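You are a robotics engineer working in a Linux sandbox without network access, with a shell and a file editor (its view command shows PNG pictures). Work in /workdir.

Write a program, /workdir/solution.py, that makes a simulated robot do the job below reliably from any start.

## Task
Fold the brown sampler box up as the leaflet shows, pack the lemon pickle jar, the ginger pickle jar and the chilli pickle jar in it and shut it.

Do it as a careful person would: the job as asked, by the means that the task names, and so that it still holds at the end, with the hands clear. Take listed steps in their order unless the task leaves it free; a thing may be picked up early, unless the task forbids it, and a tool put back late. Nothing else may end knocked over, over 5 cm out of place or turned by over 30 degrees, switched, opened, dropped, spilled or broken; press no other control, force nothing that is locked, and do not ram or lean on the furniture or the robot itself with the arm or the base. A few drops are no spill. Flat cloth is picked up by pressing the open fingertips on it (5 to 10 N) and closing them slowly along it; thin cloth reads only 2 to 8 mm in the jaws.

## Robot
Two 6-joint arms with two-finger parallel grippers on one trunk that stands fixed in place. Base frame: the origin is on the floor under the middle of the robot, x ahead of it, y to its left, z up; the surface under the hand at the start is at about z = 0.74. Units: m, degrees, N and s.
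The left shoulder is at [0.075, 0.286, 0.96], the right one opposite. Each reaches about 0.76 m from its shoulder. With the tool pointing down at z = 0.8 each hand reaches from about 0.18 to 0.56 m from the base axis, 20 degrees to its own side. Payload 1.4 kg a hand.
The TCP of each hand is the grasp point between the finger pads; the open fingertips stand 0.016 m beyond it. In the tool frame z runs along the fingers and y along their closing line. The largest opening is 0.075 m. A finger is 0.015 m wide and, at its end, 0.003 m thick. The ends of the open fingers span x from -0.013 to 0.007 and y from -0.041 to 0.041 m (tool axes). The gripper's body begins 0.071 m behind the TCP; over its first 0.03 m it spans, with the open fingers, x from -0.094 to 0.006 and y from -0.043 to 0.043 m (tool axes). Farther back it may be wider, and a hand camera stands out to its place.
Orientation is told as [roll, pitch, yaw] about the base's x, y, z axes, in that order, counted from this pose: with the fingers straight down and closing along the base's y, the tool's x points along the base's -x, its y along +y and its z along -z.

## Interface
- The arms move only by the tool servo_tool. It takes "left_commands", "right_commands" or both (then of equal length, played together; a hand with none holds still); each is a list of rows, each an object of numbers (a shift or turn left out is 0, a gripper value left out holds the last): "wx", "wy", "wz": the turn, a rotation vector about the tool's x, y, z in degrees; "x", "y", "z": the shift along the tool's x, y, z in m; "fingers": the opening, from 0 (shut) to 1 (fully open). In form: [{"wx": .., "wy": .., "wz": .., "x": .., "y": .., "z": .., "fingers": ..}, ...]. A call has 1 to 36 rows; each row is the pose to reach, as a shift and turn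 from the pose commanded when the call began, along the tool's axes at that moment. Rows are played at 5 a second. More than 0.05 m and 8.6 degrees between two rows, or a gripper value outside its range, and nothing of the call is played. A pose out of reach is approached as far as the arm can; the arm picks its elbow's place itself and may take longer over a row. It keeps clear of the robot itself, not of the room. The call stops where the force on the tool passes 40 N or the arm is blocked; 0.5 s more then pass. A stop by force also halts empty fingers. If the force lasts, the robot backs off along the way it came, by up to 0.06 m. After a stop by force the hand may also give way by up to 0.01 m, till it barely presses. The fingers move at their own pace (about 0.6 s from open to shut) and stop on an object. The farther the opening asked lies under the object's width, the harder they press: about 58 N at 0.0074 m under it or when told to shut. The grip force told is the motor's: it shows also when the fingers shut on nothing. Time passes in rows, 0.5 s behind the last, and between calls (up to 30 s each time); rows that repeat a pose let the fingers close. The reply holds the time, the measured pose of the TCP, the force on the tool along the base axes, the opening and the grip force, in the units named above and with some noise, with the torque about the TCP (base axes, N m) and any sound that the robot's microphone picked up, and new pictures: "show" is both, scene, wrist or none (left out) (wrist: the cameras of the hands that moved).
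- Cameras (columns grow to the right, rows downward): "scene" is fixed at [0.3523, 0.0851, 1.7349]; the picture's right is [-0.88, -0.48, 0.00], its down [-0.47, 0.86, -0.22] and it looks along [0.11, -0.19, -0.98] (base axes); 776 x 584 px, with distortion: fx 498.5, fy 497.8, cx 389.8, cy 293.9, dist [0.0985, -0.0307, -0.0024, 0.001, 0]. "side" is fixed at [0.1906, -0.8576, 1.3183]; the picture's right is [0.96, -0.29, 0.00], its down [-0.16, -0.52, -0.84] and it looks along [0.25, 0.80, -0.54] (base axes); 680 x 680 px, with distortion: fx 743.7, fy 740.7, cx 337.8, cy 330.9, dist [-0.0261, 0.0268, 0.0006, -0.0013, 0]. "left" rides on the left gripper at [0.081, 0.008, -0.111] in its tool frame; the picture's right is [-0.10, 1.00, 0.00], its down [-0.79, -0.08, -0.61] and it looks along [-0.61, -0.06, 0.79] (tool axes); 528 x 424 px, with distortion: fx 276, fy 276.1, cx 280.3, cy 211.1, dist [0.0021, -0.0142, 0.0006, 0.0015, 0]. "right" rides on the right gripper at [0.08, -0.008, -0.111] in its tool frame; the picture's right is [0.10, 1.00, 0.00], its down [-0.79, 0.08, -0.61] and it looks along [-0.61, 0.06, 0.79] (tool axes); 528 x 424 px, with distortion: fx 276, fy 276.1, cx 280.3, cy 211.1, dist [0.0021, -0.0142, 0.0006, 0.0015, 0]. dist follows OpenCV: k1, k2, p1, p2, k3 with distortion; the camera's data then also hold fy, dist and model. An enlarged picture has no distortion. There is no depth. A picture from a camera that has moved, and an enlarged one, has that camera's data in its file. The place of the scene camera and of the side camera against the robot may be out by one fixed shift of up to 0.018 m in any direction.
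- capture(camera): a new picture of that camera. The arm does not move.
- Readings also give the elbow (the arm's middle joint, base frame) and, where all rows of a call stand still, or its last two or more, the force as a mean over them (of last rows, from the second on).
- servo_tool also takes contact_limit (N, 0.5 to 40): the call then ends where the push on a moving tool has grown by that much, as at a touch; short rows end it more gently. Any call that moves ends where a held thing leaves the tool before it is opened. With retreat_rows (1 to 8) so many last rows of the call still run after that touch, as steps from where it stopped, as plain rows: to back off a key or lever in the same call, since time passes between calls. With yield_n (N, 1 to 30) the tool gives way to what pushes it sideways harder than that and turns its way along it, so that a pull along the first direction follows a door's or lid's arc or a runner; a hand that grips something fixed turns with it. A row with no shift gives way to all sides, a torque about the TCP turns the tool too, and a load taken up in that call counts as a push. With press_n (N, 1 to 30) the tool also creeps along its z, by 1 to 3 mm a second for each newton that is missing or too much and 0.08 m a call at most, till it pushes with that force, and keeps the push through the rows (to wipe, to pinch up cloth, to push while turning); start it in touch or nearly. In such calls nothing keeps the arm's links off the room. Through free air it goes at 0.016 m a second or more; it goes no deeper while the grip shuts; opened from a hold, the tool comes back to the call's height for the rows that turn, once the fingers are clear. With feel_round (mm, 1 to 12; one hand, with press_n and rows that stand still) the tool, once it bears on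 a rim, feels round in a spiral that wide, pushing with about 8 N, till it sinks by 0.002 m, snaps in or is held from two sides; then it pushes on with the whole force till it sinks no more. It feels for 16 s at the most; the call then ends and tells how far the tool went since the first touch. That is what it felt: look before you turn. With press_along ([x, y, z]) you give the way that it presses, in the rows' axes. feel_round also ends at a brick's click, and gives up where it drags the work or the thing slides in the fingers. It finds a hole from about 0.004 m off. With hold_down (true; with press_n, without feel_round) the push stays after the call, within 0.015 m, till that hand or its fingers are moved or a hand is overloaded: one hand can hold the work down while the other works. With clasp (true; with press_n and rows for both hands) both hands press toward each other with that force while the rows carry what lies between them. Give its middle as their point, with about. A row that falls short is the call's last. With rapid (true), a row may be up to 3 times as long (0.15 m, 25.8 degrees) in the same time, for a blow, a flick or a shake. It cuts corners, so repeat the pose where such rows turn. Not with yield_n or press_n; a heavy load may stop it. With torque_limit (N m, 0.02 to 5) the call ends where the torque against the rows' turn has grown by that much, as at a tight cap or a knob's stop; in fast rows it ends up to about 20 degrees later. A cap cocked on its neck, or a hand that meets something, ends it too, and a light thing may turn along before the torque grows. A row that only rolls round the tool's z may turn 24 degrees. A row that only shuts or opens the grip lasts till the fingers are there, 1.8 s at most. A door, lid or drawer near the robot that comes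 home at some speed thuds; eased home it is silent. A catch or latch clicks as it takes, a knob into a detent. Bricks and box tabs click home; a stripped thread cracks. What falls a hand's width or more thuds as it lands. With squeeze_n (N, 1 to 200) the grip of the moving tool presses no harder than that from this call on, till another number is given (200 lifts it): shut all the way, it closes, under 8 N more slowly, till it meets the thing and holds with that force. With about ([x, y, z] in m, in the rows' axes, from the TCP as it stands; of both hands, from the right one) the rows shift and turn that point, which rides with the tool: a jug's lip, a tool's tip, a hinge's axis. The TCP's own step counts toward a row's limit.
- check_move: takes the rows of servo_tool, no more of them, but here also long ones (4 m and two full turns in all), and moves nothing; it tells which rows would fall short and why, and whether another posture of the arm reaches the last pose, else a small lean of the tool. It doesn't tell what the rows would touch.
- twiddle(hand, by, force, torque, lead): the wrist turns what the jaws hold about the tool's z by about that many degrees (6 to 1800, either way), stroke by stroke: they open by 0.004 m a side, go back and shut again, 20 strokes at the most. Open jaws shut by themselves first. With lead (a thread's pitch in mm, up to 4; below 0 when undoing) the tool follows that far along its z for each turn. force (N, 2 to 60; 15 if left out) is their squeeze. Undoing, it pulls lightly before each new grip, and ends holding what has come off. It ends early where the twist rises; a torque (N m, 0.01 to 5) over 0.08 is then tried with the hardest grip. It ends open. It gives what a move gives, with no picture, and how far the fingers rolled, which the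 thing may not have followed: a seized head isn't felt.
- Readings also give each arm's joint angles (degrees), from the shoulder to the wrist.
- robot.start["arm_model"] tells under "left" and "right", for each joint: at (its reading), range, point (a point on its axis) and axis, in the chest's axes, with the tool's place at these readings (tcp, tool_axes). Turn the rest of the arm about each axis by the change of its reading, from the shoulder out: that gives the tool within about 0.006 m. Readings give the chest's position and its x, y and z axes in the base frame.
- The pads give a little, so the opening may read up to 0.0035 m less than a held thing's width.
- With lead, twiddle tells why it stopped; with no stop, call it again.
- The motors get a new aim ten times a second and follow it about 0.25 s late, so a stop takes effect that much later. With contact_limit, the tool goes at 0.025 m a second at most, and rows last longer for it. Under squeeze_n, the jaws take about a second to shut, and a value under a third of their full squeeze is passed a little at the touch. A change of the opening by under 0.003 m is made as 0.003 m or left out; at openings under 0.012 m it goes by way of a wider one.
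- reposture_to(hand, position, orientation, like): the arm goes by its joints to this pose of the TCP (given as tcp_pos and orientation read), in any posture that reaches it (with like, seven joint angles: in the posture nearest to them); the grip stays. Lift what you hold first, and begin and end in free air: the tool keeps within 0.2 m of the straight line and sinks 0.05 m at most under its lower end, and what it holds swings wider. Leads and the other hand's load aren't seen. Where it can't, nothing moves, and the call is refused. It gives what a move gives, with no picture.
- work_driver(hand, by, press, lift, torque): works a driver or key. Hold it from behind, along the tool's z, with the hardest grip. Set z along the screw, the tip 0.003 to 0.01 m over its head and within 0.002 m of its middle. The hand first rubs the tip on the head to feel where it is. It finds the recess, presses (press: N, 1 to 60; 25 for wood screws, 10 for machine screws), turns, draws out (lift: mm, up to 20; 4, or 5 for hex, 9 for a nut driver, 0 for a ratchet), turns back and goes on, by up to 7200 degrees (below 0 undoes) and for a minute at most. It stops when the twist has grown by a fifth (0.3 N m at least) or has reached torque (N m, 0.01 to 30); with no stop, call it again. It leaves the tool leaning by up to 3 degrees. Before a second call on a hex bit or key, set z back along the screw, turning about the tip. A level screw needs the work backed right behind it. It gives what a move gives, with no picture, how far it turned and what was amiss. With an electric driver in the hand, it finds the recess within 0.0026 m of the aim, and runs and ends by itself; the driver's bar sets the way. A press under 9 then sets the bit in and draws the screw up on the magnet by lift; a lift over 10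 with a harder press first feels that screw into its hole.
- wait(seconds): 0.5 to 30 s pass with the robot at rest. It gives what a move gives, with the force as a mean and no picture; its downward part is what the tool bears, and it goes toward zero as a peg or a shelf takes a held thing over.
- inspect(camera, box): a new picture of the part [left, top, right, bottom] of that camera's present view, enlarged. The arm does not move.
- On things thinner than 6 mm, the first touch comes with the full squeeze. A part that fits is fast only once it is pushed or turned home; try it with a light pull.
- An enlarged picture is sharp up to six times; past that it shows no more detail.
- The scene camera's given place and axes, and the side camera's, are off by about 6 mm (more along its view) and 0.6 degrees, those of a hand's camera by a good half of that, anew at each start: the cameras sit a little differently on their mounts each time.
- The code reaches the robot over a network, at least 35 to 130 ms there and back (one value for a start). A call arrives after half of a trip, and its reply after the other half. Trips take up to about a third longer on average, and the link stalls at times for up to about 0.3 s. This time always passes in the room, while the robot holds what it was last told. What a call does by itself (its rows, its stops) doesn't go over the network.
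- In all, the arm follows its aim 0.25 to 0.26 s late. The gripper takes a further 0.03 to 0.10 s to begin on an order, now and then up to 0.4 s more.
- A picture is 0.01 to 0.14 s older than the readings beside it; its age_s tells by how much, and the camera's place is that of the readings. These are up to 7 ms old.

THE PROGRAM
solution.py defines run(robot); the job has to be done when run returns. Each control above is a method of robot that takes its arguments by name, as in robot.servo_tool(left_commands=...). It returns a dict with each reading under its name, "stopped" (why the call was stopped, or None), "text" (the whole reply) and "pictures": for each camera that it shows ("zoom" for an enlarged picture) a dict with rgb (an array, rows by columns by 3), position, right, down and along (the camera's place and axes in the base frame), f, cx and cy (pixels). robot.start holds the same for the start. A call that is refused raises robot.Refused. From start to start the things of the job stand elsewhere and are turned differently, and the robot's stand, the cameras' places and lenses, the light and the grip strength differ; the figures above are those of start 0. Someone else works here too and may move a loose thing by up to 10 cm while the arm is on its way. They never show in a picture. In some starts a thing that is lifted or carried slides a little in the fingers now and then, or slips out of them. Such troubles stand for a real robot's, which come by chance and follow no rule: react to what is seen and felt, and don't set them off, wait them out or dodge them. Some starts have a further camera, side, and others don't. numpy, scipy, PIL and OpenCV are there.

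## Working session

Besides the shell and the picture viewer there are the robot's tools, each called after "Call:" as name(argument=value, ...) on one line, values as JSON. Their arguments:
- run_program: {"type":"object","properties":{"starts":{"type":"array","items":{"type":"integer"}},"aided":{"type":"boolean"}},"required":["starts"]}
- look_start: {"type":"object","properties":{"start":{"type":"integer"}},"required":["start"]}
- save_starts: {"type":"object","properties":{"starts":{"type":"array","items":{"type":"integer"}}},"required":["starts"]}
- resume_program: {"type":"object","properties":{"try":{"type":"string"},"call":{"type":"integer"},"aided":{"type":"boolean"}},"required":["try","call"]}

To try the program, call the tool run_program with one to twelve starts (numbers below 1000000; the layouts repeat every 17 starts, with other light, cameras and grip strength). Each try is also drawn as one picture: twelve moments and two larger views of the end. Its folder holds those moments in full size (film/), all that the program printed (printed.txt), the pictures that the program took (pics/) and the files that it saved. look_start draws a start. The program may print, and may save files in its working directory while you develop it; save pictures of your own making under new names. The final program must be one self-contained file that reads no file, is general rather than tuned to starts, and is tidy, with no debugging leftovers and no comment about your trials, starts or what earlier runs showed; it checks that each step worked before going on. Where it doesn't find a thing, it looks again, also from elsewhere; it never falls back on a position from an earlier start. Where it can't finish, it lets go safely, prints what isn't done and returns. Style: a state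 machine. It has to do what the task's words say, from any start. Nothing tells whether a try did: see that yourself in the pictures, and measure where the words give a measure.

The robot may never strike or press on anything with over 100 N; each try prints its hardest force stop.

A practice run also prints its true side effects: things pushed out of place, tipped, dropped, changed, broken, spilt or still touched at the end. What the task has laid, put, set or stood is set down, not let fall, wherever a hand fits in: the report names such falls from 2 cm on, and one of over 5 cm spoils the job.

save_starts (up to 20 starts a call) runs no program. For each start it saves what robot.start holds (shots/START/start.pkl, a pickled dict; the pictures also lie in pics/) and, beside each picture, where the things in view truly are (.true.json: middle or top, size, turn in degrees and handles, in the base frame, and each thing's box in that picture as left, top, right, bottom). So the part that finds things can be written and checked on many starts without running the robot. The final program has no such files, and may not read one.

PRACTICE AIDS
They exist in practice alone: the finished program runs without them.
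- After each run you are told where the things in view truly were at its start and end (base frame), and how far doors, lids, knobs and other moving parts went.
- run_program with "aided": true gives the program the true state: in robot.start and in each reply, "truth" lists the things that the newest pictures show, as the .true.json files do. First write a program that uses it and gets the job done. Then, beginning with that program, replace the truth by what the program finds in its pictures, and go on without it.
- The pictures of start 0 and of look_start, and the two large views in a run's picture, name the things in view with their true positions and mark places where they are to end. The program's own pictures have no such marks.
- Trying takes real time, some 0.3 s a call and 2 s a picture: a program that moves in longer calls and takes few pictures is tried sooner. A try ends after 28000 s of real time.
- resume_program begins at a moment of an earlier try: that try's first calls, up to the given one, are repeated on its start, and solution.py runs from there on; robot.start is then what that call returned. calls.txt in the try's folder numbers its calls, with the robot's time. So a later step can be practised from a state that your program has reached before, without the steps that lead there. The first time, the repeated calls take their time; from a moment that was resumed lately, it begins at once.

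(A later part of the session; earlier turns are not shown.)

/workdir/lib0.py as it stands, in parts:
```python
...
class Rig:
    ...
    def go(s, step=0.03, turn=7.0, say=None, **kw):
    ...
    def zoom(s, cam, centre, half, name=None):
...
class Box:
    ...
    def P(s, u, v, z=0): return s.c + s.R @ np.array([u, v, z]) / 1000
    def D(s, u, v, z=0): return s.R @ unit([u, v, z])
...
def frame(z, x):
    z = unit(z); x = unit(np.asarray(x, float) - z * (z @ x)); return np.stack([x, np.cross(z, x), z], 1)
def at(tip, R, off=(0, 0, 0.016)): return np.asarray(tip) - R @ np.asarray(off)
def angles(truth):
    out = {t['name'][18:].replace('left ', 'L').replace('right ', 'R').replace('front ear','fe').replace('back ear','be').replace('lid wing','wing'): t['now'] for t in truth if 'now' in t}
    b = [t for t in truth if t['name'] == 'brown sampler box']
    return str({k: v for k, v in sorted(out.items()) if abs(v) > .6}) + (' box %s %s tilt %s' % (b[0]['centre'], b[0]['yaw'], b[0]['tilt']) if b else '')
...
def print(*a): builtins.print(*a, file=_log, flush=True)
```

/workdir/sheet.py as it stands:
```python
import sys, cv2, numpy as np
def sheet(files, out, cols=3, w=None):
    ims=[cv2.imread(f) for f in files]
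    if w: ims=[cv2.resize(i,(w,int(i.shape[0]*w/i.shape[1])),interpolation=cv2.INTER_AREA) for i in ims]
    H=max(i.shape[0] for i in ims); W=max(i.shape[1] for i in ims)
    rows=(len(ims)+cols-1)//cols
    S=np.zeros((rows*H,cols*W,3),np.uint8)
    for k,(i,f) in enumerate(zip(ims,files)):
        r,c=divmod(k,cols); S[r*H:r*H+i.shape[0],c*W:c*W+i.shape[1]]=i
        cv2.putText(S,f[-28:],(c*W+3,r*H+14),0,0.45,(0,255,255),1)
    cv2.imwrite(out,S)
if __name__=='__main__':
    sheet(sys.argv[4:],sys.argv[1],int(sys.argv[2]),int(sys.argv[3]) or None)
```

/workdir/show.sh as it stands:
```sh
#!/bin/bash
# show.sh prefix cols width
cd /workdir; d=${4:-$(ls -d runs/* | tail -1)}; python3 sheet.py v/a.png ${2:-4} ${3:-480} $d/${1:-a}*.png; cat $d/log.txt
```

```bash
cd /workdir; ./show.sh a 6 300
```

```text
hold       t4.5 l p[318.5 -65.  755.3] o[-18.4, -22.0, -24.9] err[ 1.2 -0.2  7.2] rot[-0.1  0.4 -0.1] F[-1.8  5.6 17.3] w0.0000
down       t8.8 r p[ 453.5 -214.1  756.7] o[8.4, 0.1, 58.1] err[ 0.7 -0.6  0.9] rot[-0.2 -0.1  0.1] F[-0.6  0.3  0.3] w0.0000
in-130     t10.2 r p[ 446.4 -208.5  755.9] o[7.7, 0.0, 58.3] err[ 3.7 -1.4  0.1] rot[-0.4 -0.7  0.3] F[ 4.   0.4 -0.5] w0.0000
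in-116     t11.8 r p[ 441.  -204.6  756. ] o[6.0, -0.3, 58.9] err[10.2 -4.9  0.2] rot[-1.1 -2.3  0.9] F[ 6.1 -2.4  1. ] w0.0000
up2        t12.9 r p[ 441.1 -204.4  756.4] o[5.9, -0.2, 58.9] err[10.3 -4.7 -1.4] rot[-1.2 -2.3  0.9] F[ 1.8 -3.9 -1. ] w0.0000
  >> 0 up [0.2] {} box [0.341, -0.121, 0.741] 148.0 tilt 0
up4        t14.1 r p[ 441.1 -204.5  757.9] o[5.9, -0.3, 58.9] err[10.3 -4.8 -1.9] rot[-1.1 -2.4  0.9] F[ 5.1 -1.8 -2.3] w0.0000
  >> 1 up [1.8] {'Lside': 1.8} box [0.341, -0.121, 0.741] 148.0 tilt 0
up6        t15.3 r p[ 441.2 -204.5  759.5] o[5.9, -0.2, 58.9] err[10.4 -4.8 -2.3] rot[-1.2 -2.3  0.9] F[ 2.3 -2.7 -2. ] w0.0000
  >> 2 up [3.5] {'Lside': 3.5} box [0.341, -0.121, 0.741] 148.0 tilt 0
up8        t16.5 r p[ 432.3 -200.7  762. ] o[8.1, 0.2, 58.4] err[ 1.5 -1.  -1.8] rot[-0.4 -0.3  0.4] F[ 1.6  0.8 -1.5] w0.0000
  >> 3 up [0.9] {'Lside': 0.9} box [0.341, -0.121, 0.741] 148.0 tilt 0
up11       t17.9 r p[ 431.5 -200.8  765.6] o[8.3, 0.3, 58.3] err[ 0.7 -1.1 -1.2] rot[-0.4 -0.   0.3] F[ 0.3 -0.1 -1.7] w0.0000
  >> 4 up [0.9] {'Lside': 0.9} box [0.341, -0.121, 0.741] 148.0 tilt 0
up14       t19.3 r p[ 431.2 -200.9  768.8] o[8.4, 0.4, 58.2] err[ 0.4 -1.2 -1. ] rot[-0.4  0.1  0.2] F[ 0.4  0.7 -0.8] w0.0000
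  >> 5 up [0.9] {'Lside': 0.9} box [0.341, -0.121, 0.741] 148.0 tilt 0
down       t24.6 r p[ 450.7 -212.   756.7] o[0.1, 0.0, -31.7] err[-0.1  0.2  0.7] rot[ 0.1 -0.1  0.3] F[ 0.  -1.4  1.2] w0.0000
in-130     t26.0 r p[ 444.6 -207.3  756.3] o[0.2, -1.0, -31.7] err[ 4.  -1.4  0.3] rot[-0.4 -1.   0.3] F[ 4.  -0.9  2.1] w0.0000
in-116     t27.6 r p[ 442.6 -205.4  756.8] o[0.1, -3.9, -31.7] err[13.8 -7.   0.8] rot[-2.  -3.4  0.3] F[ 8.1 -3.1  1.9] w0.0000
up2        t28.7 r p[ 442.6 -205.5  756.8] o[0.0, -3.9, -31.7] err[13.8 -7.1 -1.2] rot[-2.1 -3.3  0.3] F[ 5.  -2.5  1.6] w0.0000
  >> 6 up [0.9] {'Lside': 0.9} box [0.341, -0.121, 0.741] 148.0 tilt 0
up4        t29.9 r p[ 443.  -205.5  758.1] o[0.1, -4.0, -31.7] err[14.2 -7.1 -1.9] rot[-2.  -3.5  0.3] F[ 6.  -3.6 -1.4] w0.0000
  >> 7 up [1.9] {'Lside': 1.9} box [0.341, -0.121, 0.741] 148.0 tilt 0
up6        t31.3 r p[ 442.8 -205.5  759.2] o[0.1, -4.0, -31.7] err[14.  -7.1 -2.8] rot[-2.  -3.5  0.3] F[ 2.2 -3.3 -2.2] w0.0000
  >> 8 up [3.1] {'Lside': 3.1} box [0.341, -0.121, 0.741] 148.0 tilt 0
up8        t32.5 r p[ 442.7 -205.6  761.1] o[0.1, -4.1, -31.7] err[13.9 -7.2 -2.9] rot[-2.1 -3.5  0.3] F[ 6.5 -2.5 -3. ] w0.0000
  >> 9 up [5.3] {'Lside': 5.3} box [0.341, -0.121, 0.741] 148.0 tilt 0
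up11       t33.9 r p[ 442.7 -205.4  763.3] o[0.0, -4.0, -31.7] err[13.9 -7.  -3.7] rot[-2.1 -3.4  0.3] F[ 3.5 -4.1 -3.4] w0.0000
  >> 10 up [7.6] {'Lside': 7.6} box [0.341, -0.121, 0.741] 148.0 tilt 0
up14       t35.3 r p[ 429.2 -200.   768.7] o[-0.4, -0.5, -31.5] err[ 0.4 -1.6 -1.3] rot[-0.6 -0.2  0.5] F[ 0.4 -0.8 -2. ] w0.0000
  >> 11 up [0.2] {} box [0.341, -0.121, 0.741] 148.0 tilt 0
   ! ['right hand out of reach, approached as far as the arm can: row 11 (row 11: joint 4 at its end (1 is at the shoulder); short by 0.006 m and 8.0 degrees)']
   ! ['right hand out of reach, approached as far as the arm can: row 1 (row 1: joint 4 at its end (1 is at the shoulder); short by 0.003 m and 4.0 degrees)']
down       t39.2 r p[ 456.6 -208.6  779.9] o[12.8, 15.2, 31.7] err[0. 0. 0.] rot[0. 0. 0.] F[ 0.2 -0.5  0.1] w0.0000
   ! ['right hand out of reach, approached as far as the arm can: row 2 (row 2: joint 4 at its end (1 is at the shoulder); short by 0.004 m and 6.0 degrees)']
in-130     t40.3 r p[ 448.7 -208.9  776.6] o[14.2, 16.3, 35.6] err[0. 0. 0.] rot[0. 0. 0.] F[-8.  -1.6 -0.4] w0.0000
   ! ['right hand out of reach, approached as far as the arm can: row 2 (row 2: joint 4 at its end (1 is at the shoulder); short by 0.003 m and 4.0 degrees)']
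in-116     t41.4 r p[ 447.2 -207.6  772.6] o[15.2, 16.0, 39.4] err[0. 0. 0.] rot[0. 0. 0.] F[-5.7 -1.1  0.6] w0.0000
   ! ['right hand out of reach, approached as far as the arm can: row 4 (row 4: joint 4 at its end (1 is at the shoulder); short by 0.003 m and 4.0 degrees)']
up2        t42.8 r p[ 442.3 -205.8  768.4] o[16.6, 16.4, 44.3] err[0. 0. 0.] rot[0. 0. 0.] F[ 2.2 -0.7 -0.6] w0.0000
  >> 12 up [0.2] {} box [0.341, -0.122, 0.741] 148.0 tilt 0
   ! ['right hand out of reach, approached as far as the arm can: row 3 (row 3: joint 4 at its end (1 is at the shoulder); short by 0.003 m and 5.0 degrees)']
up4        t44.3 r p[ 437.4 -205.4  766.6] o[17.9, 16.6, 48.1] err[0. 0. 0.] rot[0. 0. 0.] F[-3.  -1.2 -0.4] w0.0000
  >> 13 up [0.2] {} box [0.341, -0.122, 0.741] 148.0 tilt 0
   ! ['right hand out of reach, approached as far as the arm can: row 2 (row 2: joint 4 at its end (1 is at the shoulder); short by 0.003 m and 4.0 degrees)']
up6        t45.5 r p[ 435.4 -205.   764.7] o[18.7, 16.6, 50.5] err[0. 0. 0.] rot[0. 0. 0.] F[-4.9 -1.   0.1] w0.0000
  >> 14 up [0.2] {} box [0.341, -0.122, 0.741] 148.0 tilt 0
   ! ['right hand out of reach, approached as far as the arm can: row 2 (row 2: joint 4 at its end (1 is at the shoulder); short by 0.004 m and 4.0 degrees)']
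up8        t46.7 r p[ 433.6 -204.   763.3] o[19.4, 16.5, 52.6] err[0. 0. 0.] rot[0. 0. 0.] F[-9.1 -1.7  1.4] w0.0000
  >> 15 up [0.2] {} box [0.341, -0.122, 0.741] 148.0 tilt 0
   ! ['right hand out of reach, approached as far as the arm can: row 2 (row 2: joint 4 at its end (1 is at the shoulder); short by 0.005 m and 5.0 degrees)']
up11       t48.0 r p[ 430.8 -203.8  763.2] o[19.9, 16.7, 54.2] err[0. 0. 0.] rot[0. 0. 0.] F[ 1.5  1.  -0.6] w0.0000
  >> 16 up [0.2] {} box [0.341, -0.122, 0.741] 148.0 tilt 0
   ! ['right hand out of reach, approached as far as the arm can: row 2 (row 2: joint 4 at its end (1 is at the shoulder); short by 0.004 m and 2.0 degrees)']
up14       t49.2 r p[ 426.2 -204.8  763.4] o[20.8, 17.1, 55.9] err[0. 0. 0.] rot[0. 0. 0.] F[ 4.   0.6 -1.9] w0.0000
  >> 17 up [0.2] {} box [0.341, -0.122, 0.741] 148.0 tilt 0
```

View /workdir/v/a.png

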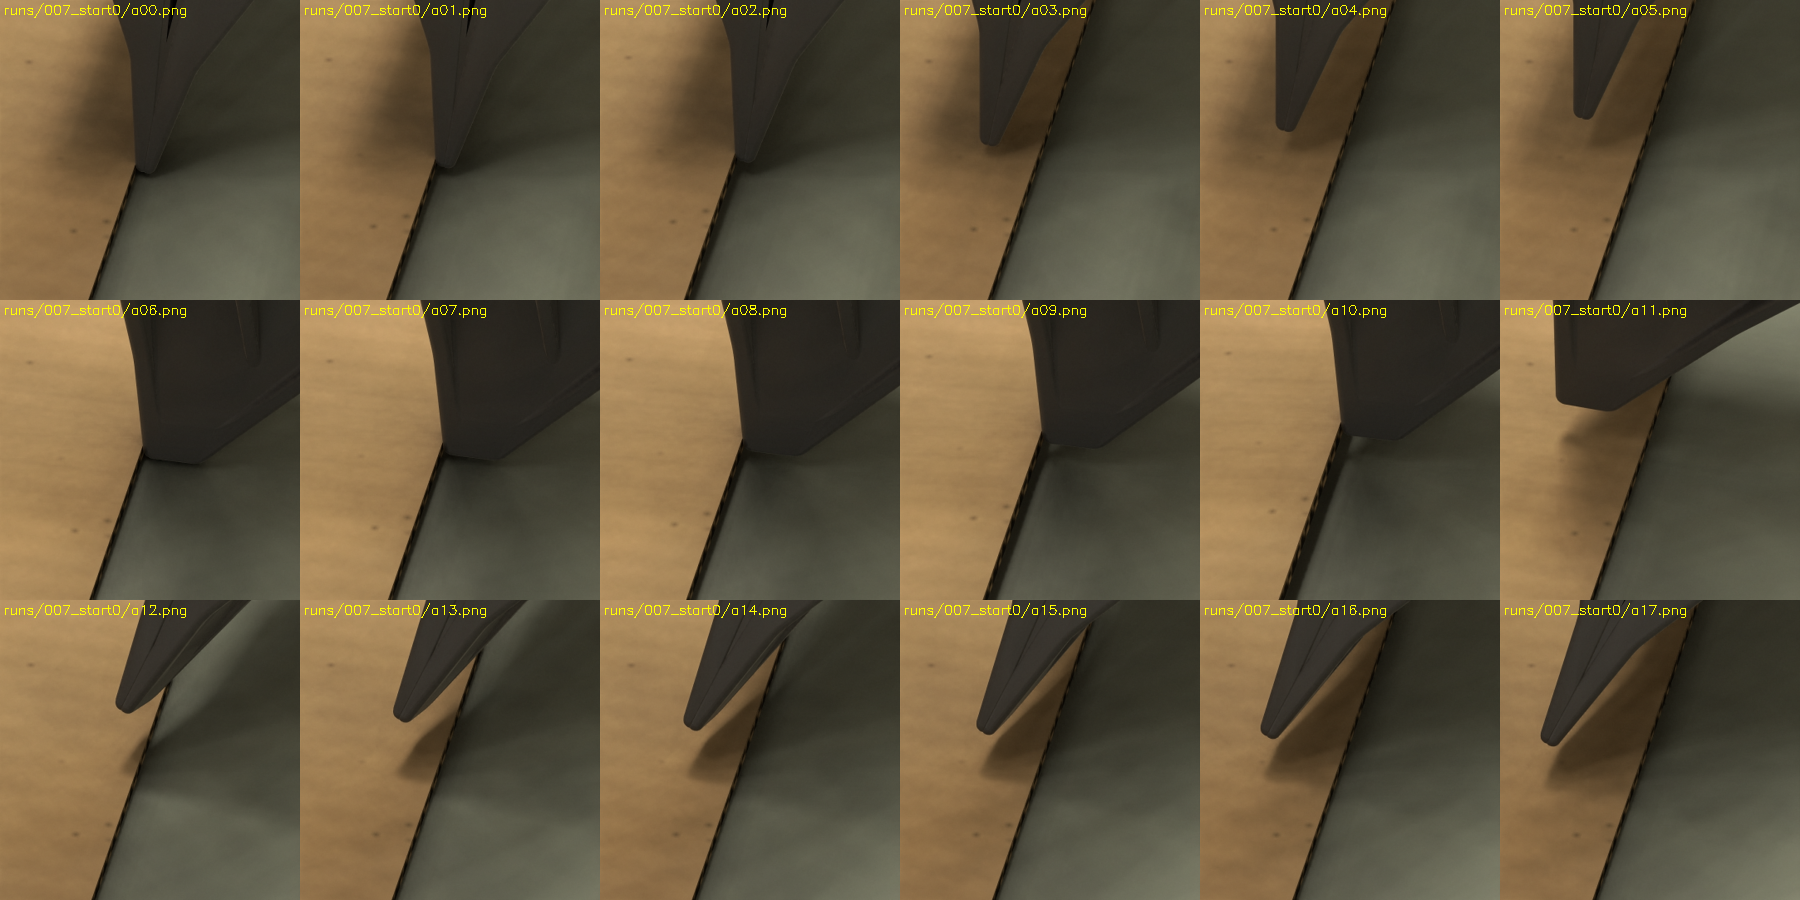

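```bash
cd /workdir; cat > e2.py <<'E'
def run(robot):
    g=Rig(robot); g.cams=robot.start['pictures']; B=Box(robot.start['truth'])
    k=[0]
    def look(name,c=(0,-80,30),half=.11):
        g.zoom('side',B.P(*c),half,'a%02d'%k[0]); k[0]+=1; print('  >>',k[0]-1,name,angles(g.truth))
        return {t['name'][18:]:t.get('now') for t in g.truth}
    RL=frame(B.D(-.3,-.45,-1),B.D(0,1,0))
    g.go(left=[(at(B.P(30,40,40),RL),RL,0),(at(B.P(30,40,10),RL),RL)])
    g.go(left=[(at(B.P(30,43,-6),RL),RL),(None,None)],step=.005,say='hold')
    RR=frame(B.D(0,0,-1),B.D(0,1,0)); off=(0.005,0,.016)
    W=lambda v,z:(at(B.P(-20,v,z),RR,off),RR,0)
    g.go(right=[W(-150,40),W(-145,10)])
    g.go(right=[W(-139,0),W(-139,0)],step=.005,say='down')
    g.go(right=[W(-113,0),W(-113,0)],step=.006,say='in')
    g.go(right=[W(-112,8),W(-109,16),W(-103,22),W(-95,26),W(-88,26),W(-88,26)],step=.02,say='arc')
    a=look('arc')
    for v,z in ((-92,22),(-82,25),(-70,30),(-60,30),(-50,25)):
        g.go(right=[W(-140,30),W(-140,8)],step=.015)
        look('free')
        g.go(right=[W(-110,8),W(v,z),W(v,z),W(v,z)],step=.01,say='push')
        look('pushed')
    g.go(right=[W(-140,30)],step=.015)
    look('free')
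    robot.wait(seconds=15); look('wait')
E
cat lib0.py e2.py > solution.py
```

```text
(no output)
```

Call:
run_program(starts=[0], aided=true)

```text
start 0: the program ran to its end; ended at 55 s after 31 calls; force stops 0; side effects: sampler is still touched; picture: runs/008_start0/film.png
truly, at the start (base frame, m): brown sampler box middle [0.341, -0.12, 0.741], turned 148.0 degrees; lemon pickle jar middle [0.472, 0.058, 0.76], turned 74.0 degrees; brown sampler box inside top [0.34, -0.122, 0.743], turned 148.0 degrees; ginger pickle jar middle [0.641, -0.131, 0.76], turned -167.0 degrees; chilli pickle jar middle [0.616, 0.123, 0.76], turned -70.0 degrees; brown sampler box back wall middle [0.282, -0.215, 0.741], turned to -0.0 degrees (shut 90.0, open 0.0); brown sampler box left back ear middle [0.372, -0.27, 0.741], turned to 0.0 degrees (shut 90.0, open 0.0); brown sampler box left side middle [0.431, -0.176, 0.741], turned to 0.0 degrees (shut 90.0, open 0.0); brown sampler box lid middle [0.226, -0.305, 0.741], turned to 0.0 degrees (shut 90.0, open 0.0); brown sampler box right back ear middle [0.192, -0.158, 0.741], turned to 0.0 degrees (shut 90.0, open 0.0); brown sampler box left lid wing middle [0.306, -0.358, 0.741], turned to 0.0 degrees (shut 90.0, open 0.0); brown sampler box right front ear middle [0.31, 0.031, 0.741], turned to -0.0 degrees (shut 90.0, open 0.0); brown sampler box right side middle [0.25, -0.064, 0.741], turned to 0.0 degrees (shut 90.0, open 0.0); brown sampler box front wall middle [0.399, -0.026, 0.741], turned to -0.0 degrees (shut 90.0, open 0.0); brown sampler box left front ear middle [0.49, -0.081, 0.741], turned to -0.0 degrees (shut 90.0, open 0.0); brown sampler box right lid wing middle [0.143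, -0.257, 0.741], turned to 0.0 degrees (shut 90.0, open 0.0)
truly, at the end (base frame, m): brown sampler box middle [0.341, -0.122, 0.741], turned 148.0 degrees; lemon pickle jar middle [0.472, 0.058, 0.76], turned 74.0 degrees; brown sampler box inside top [0.34, -0.124, 0.743], turned 148.0 degrees; ginger pickle jar middle [0.641, -0.131, 0.76], turned -167.0 degrees; chilli pickle jar middle [0.616, 0.123, 0.76], turned -70.0 degrees; brown sampler box left side middle [0.431, -0.178, 0.742], turned to 0.4 degrees (shut 90.0, open 0.0); brown sampler box right side middle [0.251, -0.066, 0.742], turned to 0.0 degrees (shut 90.0, open 0.0); brown sampler box front wall middle [0.4, -0.028, 0.742], turned to 0.0 degrees (shut 90.0, open 0.0); brown sampler box right front ear middle [0.31, 0.029, 0.742], turned to 0.0 degrees (shut 90.0, open 0.0); brown sampler box left back ear middle [0.373, -0.272, 0.742], turned to 0.0 degrees (shut 90.0, open 0.0); brown sampler box wall top middle [0.415, -0.004, 0.742], turned to -0.0 degrees (shut 90.0, open 0.0); brown sampler box inner wall middle [0.429, 0.019, 0.742], turned to -0.0 degrees (shut 90.0, open 0.0); brown sampler box left front ear middle [0.491, -0.083, 0.742], turned to -0.0 degrees (shut 90.0, open 0.0); brown sampler box back wall middle [0.282, -0.217, 0.741], turned to 0.0 degrees (shut 90.0, open 0.0); brown sampler box right back ear middle [0.193, -0.161, 0.742], turned to 0.0 degrees (shut 90.0, open 0.0); brown sampler box left lid wing middle [0.306, -0.36, 0.742], turned to -0.0 degrees (shut 90.0, open 0.0)
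truly, parts that move: brown sampler box back wall turns from 90 (shut) to 0 (open) degrees: -0 at the start, -0 to -0 on the way, 0 at the end; brown sampler box left back ear turns from 90 (shut) to 0 (open) degrees: 0 at the start, 0 to 0 on the way, 0 at the end; brown sampler box left side turns from 90 (shut) to 0 (open) degrees: 0 at the start, 0 to 0.4 on the way, 0.4 at the end; brown sampler box lid turns from 90 (shut) to 0 (open) degrees: 0 at the start, 0 to 0 on the way, -0 at the end; brown sampler box right back ear turns from 90 (shut) to 0 (open) degrees: 0 at the start, 0 to 0 on the way, 0 at the end; brown sampler box left lid wing turns from 90 (shut) to 0 (open) degrees: 0 at the start, 0 to 0 on the way, -0 at the end; brown sampler box right front ear turns from 90 (shut) to 0 (open) degrees: -0 at the start, -0 to -0 on the way, 0 at the end; brown sampler box right side turns from 90 (shut) to 0 (open) degrees: 0 at the start, 0 to 0 on the way, 0 at the end
```

```bash
cd /workdir; ./show.sh a 5 360
```

```text
hold       t4.4 l p[318.2 -65.6 755.2] o[-18.5, -22.2, -25.0] err[ 0.9 -0.8  7.1] rot[-0.3  0.2 -0.2] F[-2.6  6.2 17.6] w0.0000
down       t8.3 r p[ 452.7 -213.6  757.1] o[0.2, -0.1, -31.7] err[ 0.2 -0.3  1.1] rot[ 0.1 -0.2  0.3] F[ 0.4 -0.1 -0.4] w0.0000
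in         t10.1 r p[ 442.8 -205.2  756.5] o[0.5, -3.1, -31.7] err[12.3 -5.7  0.5] rot[-1.2 -2.9  0.3] F[ 6.2 -2.9  3.9] w0.0000
arc        t11.9 r p[ 408.7 -188.2  780.8] o[-0.3, -0.2, -31.7] err[-0.6 -2.  -1.2] rot[-0.4 -0.   0.3] F[ 2.9  0.5 -1. ] w0.0000
  >> 0 arc {} box [0.341, -0.121, 0.741] 148.0 tilt 0
  >> 1 free {} box [0.341, -0.121, 0.741] 148.0 tilt 0
push       t16.4 r p[ 412.6 -189.1  777. ] o[-0.1, -0.1, -31.8] err[-0.1 -0.7 -1. ] rot[-0.1 -0.   0.2] F[ 2.8  0.9 -0.6] w0.0000
  >> 2 pushed {} box [0.341, -0.121, 0.741] 148.0 tilt 0
  >> 3 free {} box [0.341, -0.121, 0.741] 148.0 tilt 0
push       t21.1 r p[ 404.6 -184.   780.1] o[-0.1, -0.1, -31.8] err[ 0.4 -0.9 -0.9] rot[-0.1 -0.   0.2] F[ 3.4  0.1 -0.6] w0.0000
  >> 4 pushed {} box [0.341, -0.121, 0.741] 148.0 tilt 0
  >> 5 free {} box [0.341, -0.121, 0.741] 148.0 tilt 0
push       t25.9 r p[ 393.5 -177.9  784.4] o[-0.2, 0.0, -31.8] err[-0.5 -1.2 -1.6] rot[-0.2  0.1  0.2] F[ 3.1  0.4 -1.9] w0.0000
  >> 6 pushed {} box [0.341, -0.121, 0.741] 148.0 tilt 0
  >> 7 free {} box [0.341, -0.121, 0.741] 148.0 tilt 0
push       t31.2 r p[ 385.2 -172.7  785.4] o[-0.2, 0.0, -31.8] err[-0.3 -1.3 -0.6] rot[-0.2  0.1  0.2] F[ 2.6  0.8 -0.4] w0.0000
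  >> 8 pushed {} box [0.341, -0.122, 0.741] 148.0 tilt 0
  >> 9 free {} box [0.341, -0.122, 0.741] 148.0 tilt 0
push       t36.8 r p[ 376.6 -166.7  779.8] o[-0.2, 0.0, -31.8] err[-0.4 -0.6 -1.2] rot[-0.2  0.1  0.2] F[ 1.2  1.1 -1.1] w0.0000
  >> 10 pushed {} box [0.341, -0.122, 0.741] 148.0 tilt 0
  >> 11 free {} box [0.341, -0.122, 0.741] 148.0 tilt 0
  >> 12 wait {} box [0.341, -0.122, 0.741] 148.0 tilt 0
```

View /workdir/v/a.png

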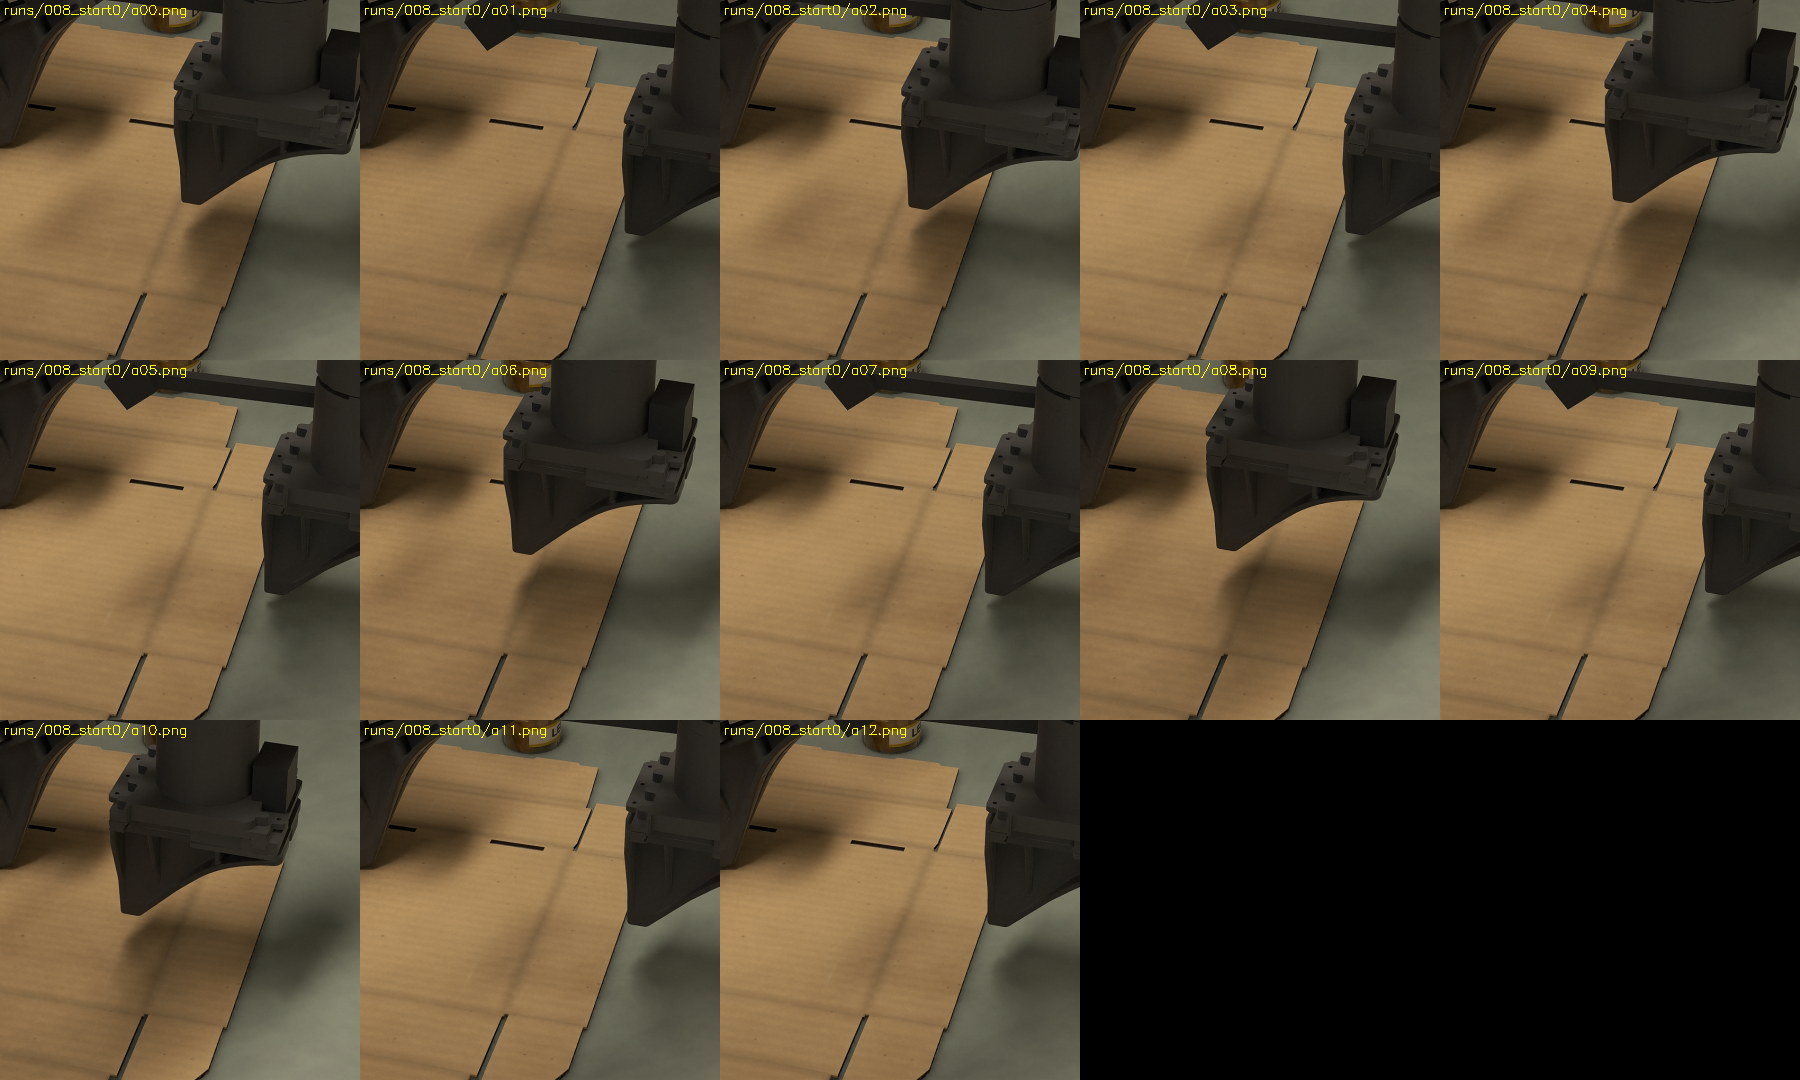

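```bash
cd /workdir; python3 - <<'E'
import pickle,numpy as np,cv2
def back(p,uv,z=.74):
    K=np.array([[p['f'],0,p['cx']],[0,p['fy'],p['cy']],[0,0,1]])
    xy=cv2.undistortPoints(np.array([[uv]],float),K,np.array(p['dist']))[0,0]
    d=xy[0]*p['right']+xy[1]*p['down']+p['along']; return p['position']+d*(z-p['position'][2])/d[2]
p=pickle.load(open('shots/0/start.pkl','rb'))['pictures']['scene']
a=np.radians(58);R=np.array([[np.cos(a),np.sin(a)],[-np.sin(a),np.cos(a)]])
for uv in [(245,451),(305,432),(380,410),(520,368),(734,303),(164,87),(313,198),(490,121)]:
    P=back(p,uv); print(uv,P.round(3),(R@(P[:2]-[.341,-.12])*1000).round())
E
cat > e3.py <<'E'
def run(robot):
    g=Rig(robot); g.cams=robot.start['pictures']; B=Box(robot.start['truth'])
    k=[0]
    def look(name,c=(0,60,30),half=.12):
        g.zoom('side',B.P(*c),half,'a%02d'%k[0]); k[0]+=1; print('  >>',k[0]-1,name,angles(g.truth))
        return {t['name'][18:]:t.get('now') for t in g.truth}
    RR=frame(B.D(0,0,-1),B.D(-1,0,0))
    W=lambda u,v,z:(at(B.P(u,v,z),RR),RR,1)
    g.go(right=[W(-70,-30,40),W(-70,-30,10)])
    g.go(right=[W(-70,-30,-5),W(-70,-30,-5)],step=.005,say='press')
    g.go(right=[W(-70,30,-5),W(-70,30,-5)],step=.008,say='drag')
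    look('dragged',half=.2)
    B=Box(g.truth)
    g.go(right=[(g.cmd['right'][0]+[0,0,.03],None),W(-30,-20,30),W(-30,-20,8)])
    g.go(right=[W(-30,-20,-8),W(-30,-20,-8)],step=.005,say='press')
    RL=frame(B.D(0,-1,-1),B.D(1,0,0))
    V=lambda v,z:(at(B.P(20,v,z),RL),RL,0)
    g.go(left=[V(160,60),V(150,-15),V(150,-15)],say='under')
    look('pre')
    g.go(left=[V(122,-12),V(115,5),V(115,5)],step=.008,say='under')
    look('up')
    for v,z in ((105,15),(95,22),(84,25),(70,28),(60,26),(50,18)):
        g.go(left=[V(v,z),V(v,z),V(v,z)],step=.008,say='push')
        look('pushed')
        g.go(left=[V(100,15),V(120,5),V(120,5)] if v<100 else [V(120,2),V(120,2)],step=.015)
        look('free')
    robot.wait(seconds=15); look('wait')
E
cat lib0.py e3.py > solution.py
```

```text
(245, 451) [0.555 0.284 0.74 ] [456.  33.]
(305, 432) [0.473 0.202 0.74 ] [343.  59.]
(380, 410) [0.367 0.098 0.74 ] [199.  94.]
(520, 368) [ 0.164 -0.104  0.74 ] [-80. 158.]
(734, 303) [-0.142 -0.419  0.74 ] [-509.  251.]
(164, 87) [ 1.114 -0.285  0.74 ] [ 270. -743.]
(313, 198) [ 0.704 -0.219  0.74 ] [ 108. -360.]
(490, 121) [ 0.453 -0.558  0.74 ] [-312. -327.]
```

Call:
run_program(starts=[0], aided=true)

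```text
start 0: the program ran to its end; ended at 44 s after 36 calls; force stops 1, the hardest at 40 N; side effects: sampler is still touched; picture: runs/009_start0/film.png
truly, at the start (base frame, m): brown sampler box middle [0.341, -0.12, 0.741], turned 148.0 degrees; lemon pickle jar middle [0.472, 0.058, 0.76], turned 74.0 degrees; brown sampler box inside top [0.34, -0.122, 0.743], turned 148.0 degrees; ginger pickle jar middle [0.641, -0.131, 0.76], turned -167.0 degrees; chilli pickle jar middle [0.616, 0.123, 0.76], turned -70.0 degrees; brown sampler box back wall middle [0.282, -0.215, 0.741], turned to -0.0 degrees (shut 90.0, open 0.0); brown sampler box left back ear middle [0.372, -0.27, 0.741], turned to 0.0 degrees (shut 90.0, open 0.0); brown sampler box left side middle [0.431, -0.176, 0.741], turned to 0.0 degrees (shut 90.0, open 0.0); brown sampler box lid middle [0.226, -0.305, 0.741], turned to 0.0 degrees (shut 90.0, open 0.0); brown sampler box right back ear middle [0.192, -0.158, 0.741], turned to 0.0 degrees (shut 90.0, open 0.0); brown sampler box left lid wing middle [0.306, -0.358, 0.741], turned to 0.0 degrees (shut 90.0, open 0.0); brown sampler box right front ear middle [0.31, 0.031, 0.741], turned to -0.0 degrees (shut 90.0, open 0.0); brown sampler box right side middle [0.25, -0.064, 0.741], turned to 0.0 degrees (shut 90.0, open 0.0); brown sampler box front wall middle [0.399, -0.026, 0.741], turned to -0.0 degrees (shut 90.0, open 0.0); brown sampler box left front ear middle [0.49, -0.081, 0.741], turned to -0.0 degrees (shut 90.0, open 0.0); brown sampler box right lid wing middle [0.143, -0.257, 0.741], turned to 0.0 degrees (shut 90.0, open 0.0)
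truly, at the end (base frame, m): brown sampler box middle [0.338, -0.119, 0.741], turned 148.0 degrees; lemon pickle jar middle [0.472, 0.058, 0.76], turned 74.0 degrees; brown sampler box inside top [0.337, -0.12, 0.743], turned 148.0 degrees; ginger pickle jar middle [0.641, -0.131, 0.76], turned -167.0 degrees; chilli pickle jar middle [0.616, 0.123, 0.76], turned -70.0 degrees; brown sampler box back wall middle [0.279, -0.213, 0.741], turned to 0.1 degrees (shut 90.0, open 0.0); brown sampler box left side middle [0.428, -0.175, 0.742], turned to 0.2 degrees (shut 90.0, open 0.0); brown sampler box right side middle [0.247, -0.063, 0.742], turned to 0.6 degrees (shut 90.0, open 0.0); brown sampler box left back ear middle [0.369, -0.269, 0.742], turned to 0.4 degrees (shut 90.0, open 0.0); brown sampler box right front ear middle [0.307, 0.033, 0.742], turned to 0.2 degrees (shut 90.0, open 0.0); brown sampler box right back ear middle [0.189, -0.157, 0.742], turned to 0.2 degrees (shut 90.0, open 0.0); brown sampler box front wall middle [0.396, -0.024, 0.742], turned to 0.5 degrees (shut 90.0, open 0.0); brown sampler box left front ear middle [0.487, -0.08, 0.742], turned to 0.3 degrees (shut 90.0, open 0.0); brown sampler box wall top middle [0.411, -0.001, 0.742], turned to 0.0 degrees (shut 90.0, open 0.0); brown sampler box lid middle [0.223, -0.303, 0.742], turned to -0.1 degrees (shut 90.0, open 0.0); brown sampler box left lid wing middle [0.303, -0.357, 0.742], turned to 0.0 degrees (shut 90.0, open 0.0)
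truly, parts that move: brown sampler box back wall turns from 90 (shut) to 0 (open) degrees: -0 at the start, -0 to 0.1 on the way, 0.1 at the end; brown sampler box left back ear turns from 90 (shut) to 0 (open) degrees: 0 at the start, 0 to 0.4 on the way, 0.4 at the end; brown sampler box left side turns from 90 (shut) to 0 (open) degrees: 0 at the start, 0 to 0.2 on the way, 0.2 at the end; brown sampler box lid turns from 90 (shut) to 0 (open) degrees: 0 at the start, -0.1 to 0 on the way, -0.1 at the end; brown sampler box right back ear turns from 90 (shut) to 0 (open) degrees: 0 at the start, 0 to 0.2 on the way, 0.2 at the end; brown sampler box left lid wing turns from 90 (shut) to 0 (open) degrees: 0 at the start, 0 to 0 on the way, 0 at the end; brown sampler box right front ear turns from 90 (shut) to 0 (open) degrees: -0 at the start, -0 to 0.2 on the way, 0.2 at the end; brown sampler box right side turns from 90 (shut) to 0 (open) degrees: 0 at the start, 0 to 0.6 on the way, 0.6 at the end
```

```bash
cd /workdir; ./show.sh a 6 300
```

```text
press      t4.1 r p[ 329.3 -195.8  757.2] o[-0.2, 0.1, 57.8] err[-0.  -0.5  6.2] rot[-0.2 -0.1 -0.2] F[-0.7  1.  18.7] w0.0749
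   ! ['stops so far: 1, the hardest at 40 N', 'stopped in row 9 (right hand): the force on the tool passed its limit at 40 N (the readings are from after the stop); the commanded pose is now the measured one']
drag       t6.5 r p[ 322.8 -186.8  766.9] o[-12.0, 1.5, 61.3] err[0. 0. 0.] rot[0. 0. 0.] F[3.8 2.4 8.4] w0.0746
  >> 0 dragged {} box [0.337, -0.118, 0.741] 148.0 tilt 0
   ! ['stops so far: 1, the hardest at 40 N']
   ! ['stops so far: 1, the hardest at 40 N']
press      t9.9 r p[ 330.1 -155.7  756.1] o[1.2, 1.5, 57.6] err[-8.  -1.7  8.1] rot[-0.6  1.8 -0.4] F[-1.5  6.5 29.3] w0.0742
   ! ["left hand out of reach, approached as far as the arm can: row 14 (row 14: the arm would meet the robot's body; short by 0.006 m and 3.0 degrees)", 'stops so far: 1, the hardest at 40 N']
under      t13.4 l p[220.2  13.4 867.5] o[33.7, -11.0, -87.3] err[0. 0. 0.] rot[0. 0. 0.] F[-0.5  0.7  0. ] w0.0000
  >> 1 pre {} box [0.337, -0.118, 0.741] 148.0 tilt 0
   ! ["left hand out of reach, approached as far as the arm can: row 6 (row 6: the arm would meet the robot's body; short by 0.009 m and 2.0 degrees)", 'stops so far: 1, the hardest at 40 N']
under      t15.4 l p[223.7   2.3 832.6] o[37.5, -8.6, -97.1] err[0. 0. 0.] rot[0. 0. 0.] F[0.1 1.3 1.6] w0.0000
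  >> 2 up {} box [0.337, -0.118, 0.741] 148.0 tilt 0
   ! ["left hand out of reach, approached as far as the arm can: row 1 (row 1: the arm would meet the robot's body; short by 0.008 m and 2.0 degrees)", 'stops so far: 1, the hardest at 40 N']
push       t16.4 l p[223.7   2.3 832.6] o[37.6, -8.6, -97.1] err[0. 0. 0.] rot[0. 0. 0.] F[0.6 1.6 0.9] w0.0000
  >> 3 pushed {} box [0.337, -0.118, 0.741] 148.0 tilt 0
   ! ["left hand out of reach, approached as far as the arm can: row 1 (row 1: the arm would meet the robot's body; short by 0.015 m and 4.0 degrees)", 'stops so far: 1, the hardest at 40 N']
  >> 4 free {} box [0.337, -0.118, 0.741] 148.0 tilt 0
   ! ["left hand out of reach, approached as far as the arm can: row 1 (row 1: the arm would meet the robot's body; short by 0.007 m and 2.0 degrees)", 'stops so far: 1, the hardest at 40 N']
push       t18.5 l p[223.6   2.2 832.6] o[37.6, -8.6, -97.1] err[0. 0. 0.] rot[0. 0. 0.] F[0.6 1.1 1.6] w0.0000
  >> 5 pushed {} box [0.337, -0.118, 0.741] 148.0 tilt 0
   ! ["left hand out of reach, approached as far as the arm can: row 1 (row 1: the arm would meet the robot's body; short by 0.014 m and 4.0 degrees)", 'stops so far: 1, the hardest at 40 N']
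  >> 6 free {} box [0.337, -0.118, 0.741] 148.0 tilt 0
   ! ["left hand out of reach, approached as far as the arm can: row 1 (row 1: the arm would meet the robot's body; short by 0.007 m and 2.0 degrees)", 'stops so far: 1, the hardest at 40 N']
push       t20.6 l p[223.6   2.2 832.5] o[37.5, -8.6, -97.1] err[0. 0. 0.] rot[0. 0. 0.] F[-0.2  1.2  1.7] w0.0000
  >> 7 pushed {} box [0.337, -0.118, 0.741] 148.0 tilt 0
   ! ["left hand out of reach, approached as far as the arm can: row 1 (row 1: the arm would meet the robot's body; short by 0.015 m and 4.0 degrees)", 'stops so far: 1, the hardest at 40 N']
  >> 8 free {} box [0.337, -0.118, 0.741] 148.0 tilt 0
   ! ["left hand out of reach, approached as far as the arm can: row 1 (row 1: the arm would meet the robot's body; short by 0.007 m and 2.0 degrees)", 'stops so far: 1, the hardest at 40 N']
push       t22.6 l p[223.6   2.2 832.5] o[37.5, -8.6, -97.1] err[0. 0. 0.] rot[0. 0. 0.] F[0.2 1.8 1.4] w0.0000
  >> 9 pushed {} box [0.337, -0.118, 0.741] 148.0 tilt 0
   ! ["left hand out of reach, approached as far as the arm can: row 1 (row 1: the arm would meet the robot's body; short by 0.014 m and 4.0 degrees)", 'stops so far: 1, the hardest at 40 N']
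  >> 10 free {} box [0.337, -0.118, 0.741] 148.0 tilt 0
   ! ["left hand out of reach, approached as far as the arm can: row 1 (row 1: the arm would meet the robot's body; short by 0.008 m and 2.0 degrees)", 'stops so far: 1, the hardest at 40 N']
push       t24.7 l p[223.6   2.2 832.5] o[37.5, -8.6, -97.1] err[0. 0. 0.] rot[0. 0. 0.] F[0.2 0.5 0.5] w0.0000
  >> 11 pushed {} box [0.337, -0.119, 0.741] 148.0 tilt 0
   ! ["left hand out of reach, approached as far as the arm can: row 1 (row 1: the arm would meet the robot's body; short by 0.014 m and 4.0 degrees)", 'stops so far: 1, the hardest at 40 N']
  >> 12 free {} box [0.337, -0.119, 0.741] 148.0 tilt 0
   ! ["left hand out of reach, approached as far as the arm can: row 1 (row 1: the arm would meet the robot's body; short by 0.008 m and 2.0 degrees)", 'stops so far: 1, the hardest at 40 N']
push       t26.7 l p[223.6   2.2 832.5] o[37.5, -8.6, -97.1] err[0. 0. 0.] rot[0. 0. 0.] F[0.2 0.9 0.8] w0.0000
  >> 13 pushed {} box [0.337, -0.119, 0.741] 148.0 tilt 0
   ! ["left hand out of reach, approached as far as the arm can: row 1 (row 1: the arm would meet the robot's body; short by 0.014 m and 4.0 degrees)", 'stops so far: 1, the hardest at 40 N']
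  >> 14 free {} box [0.337, -0.119, 0.741] 148.0 tilt 0
  >> 15 wait {} box [0.338, -0.119, 0.741] 148.0 tilt 0
```

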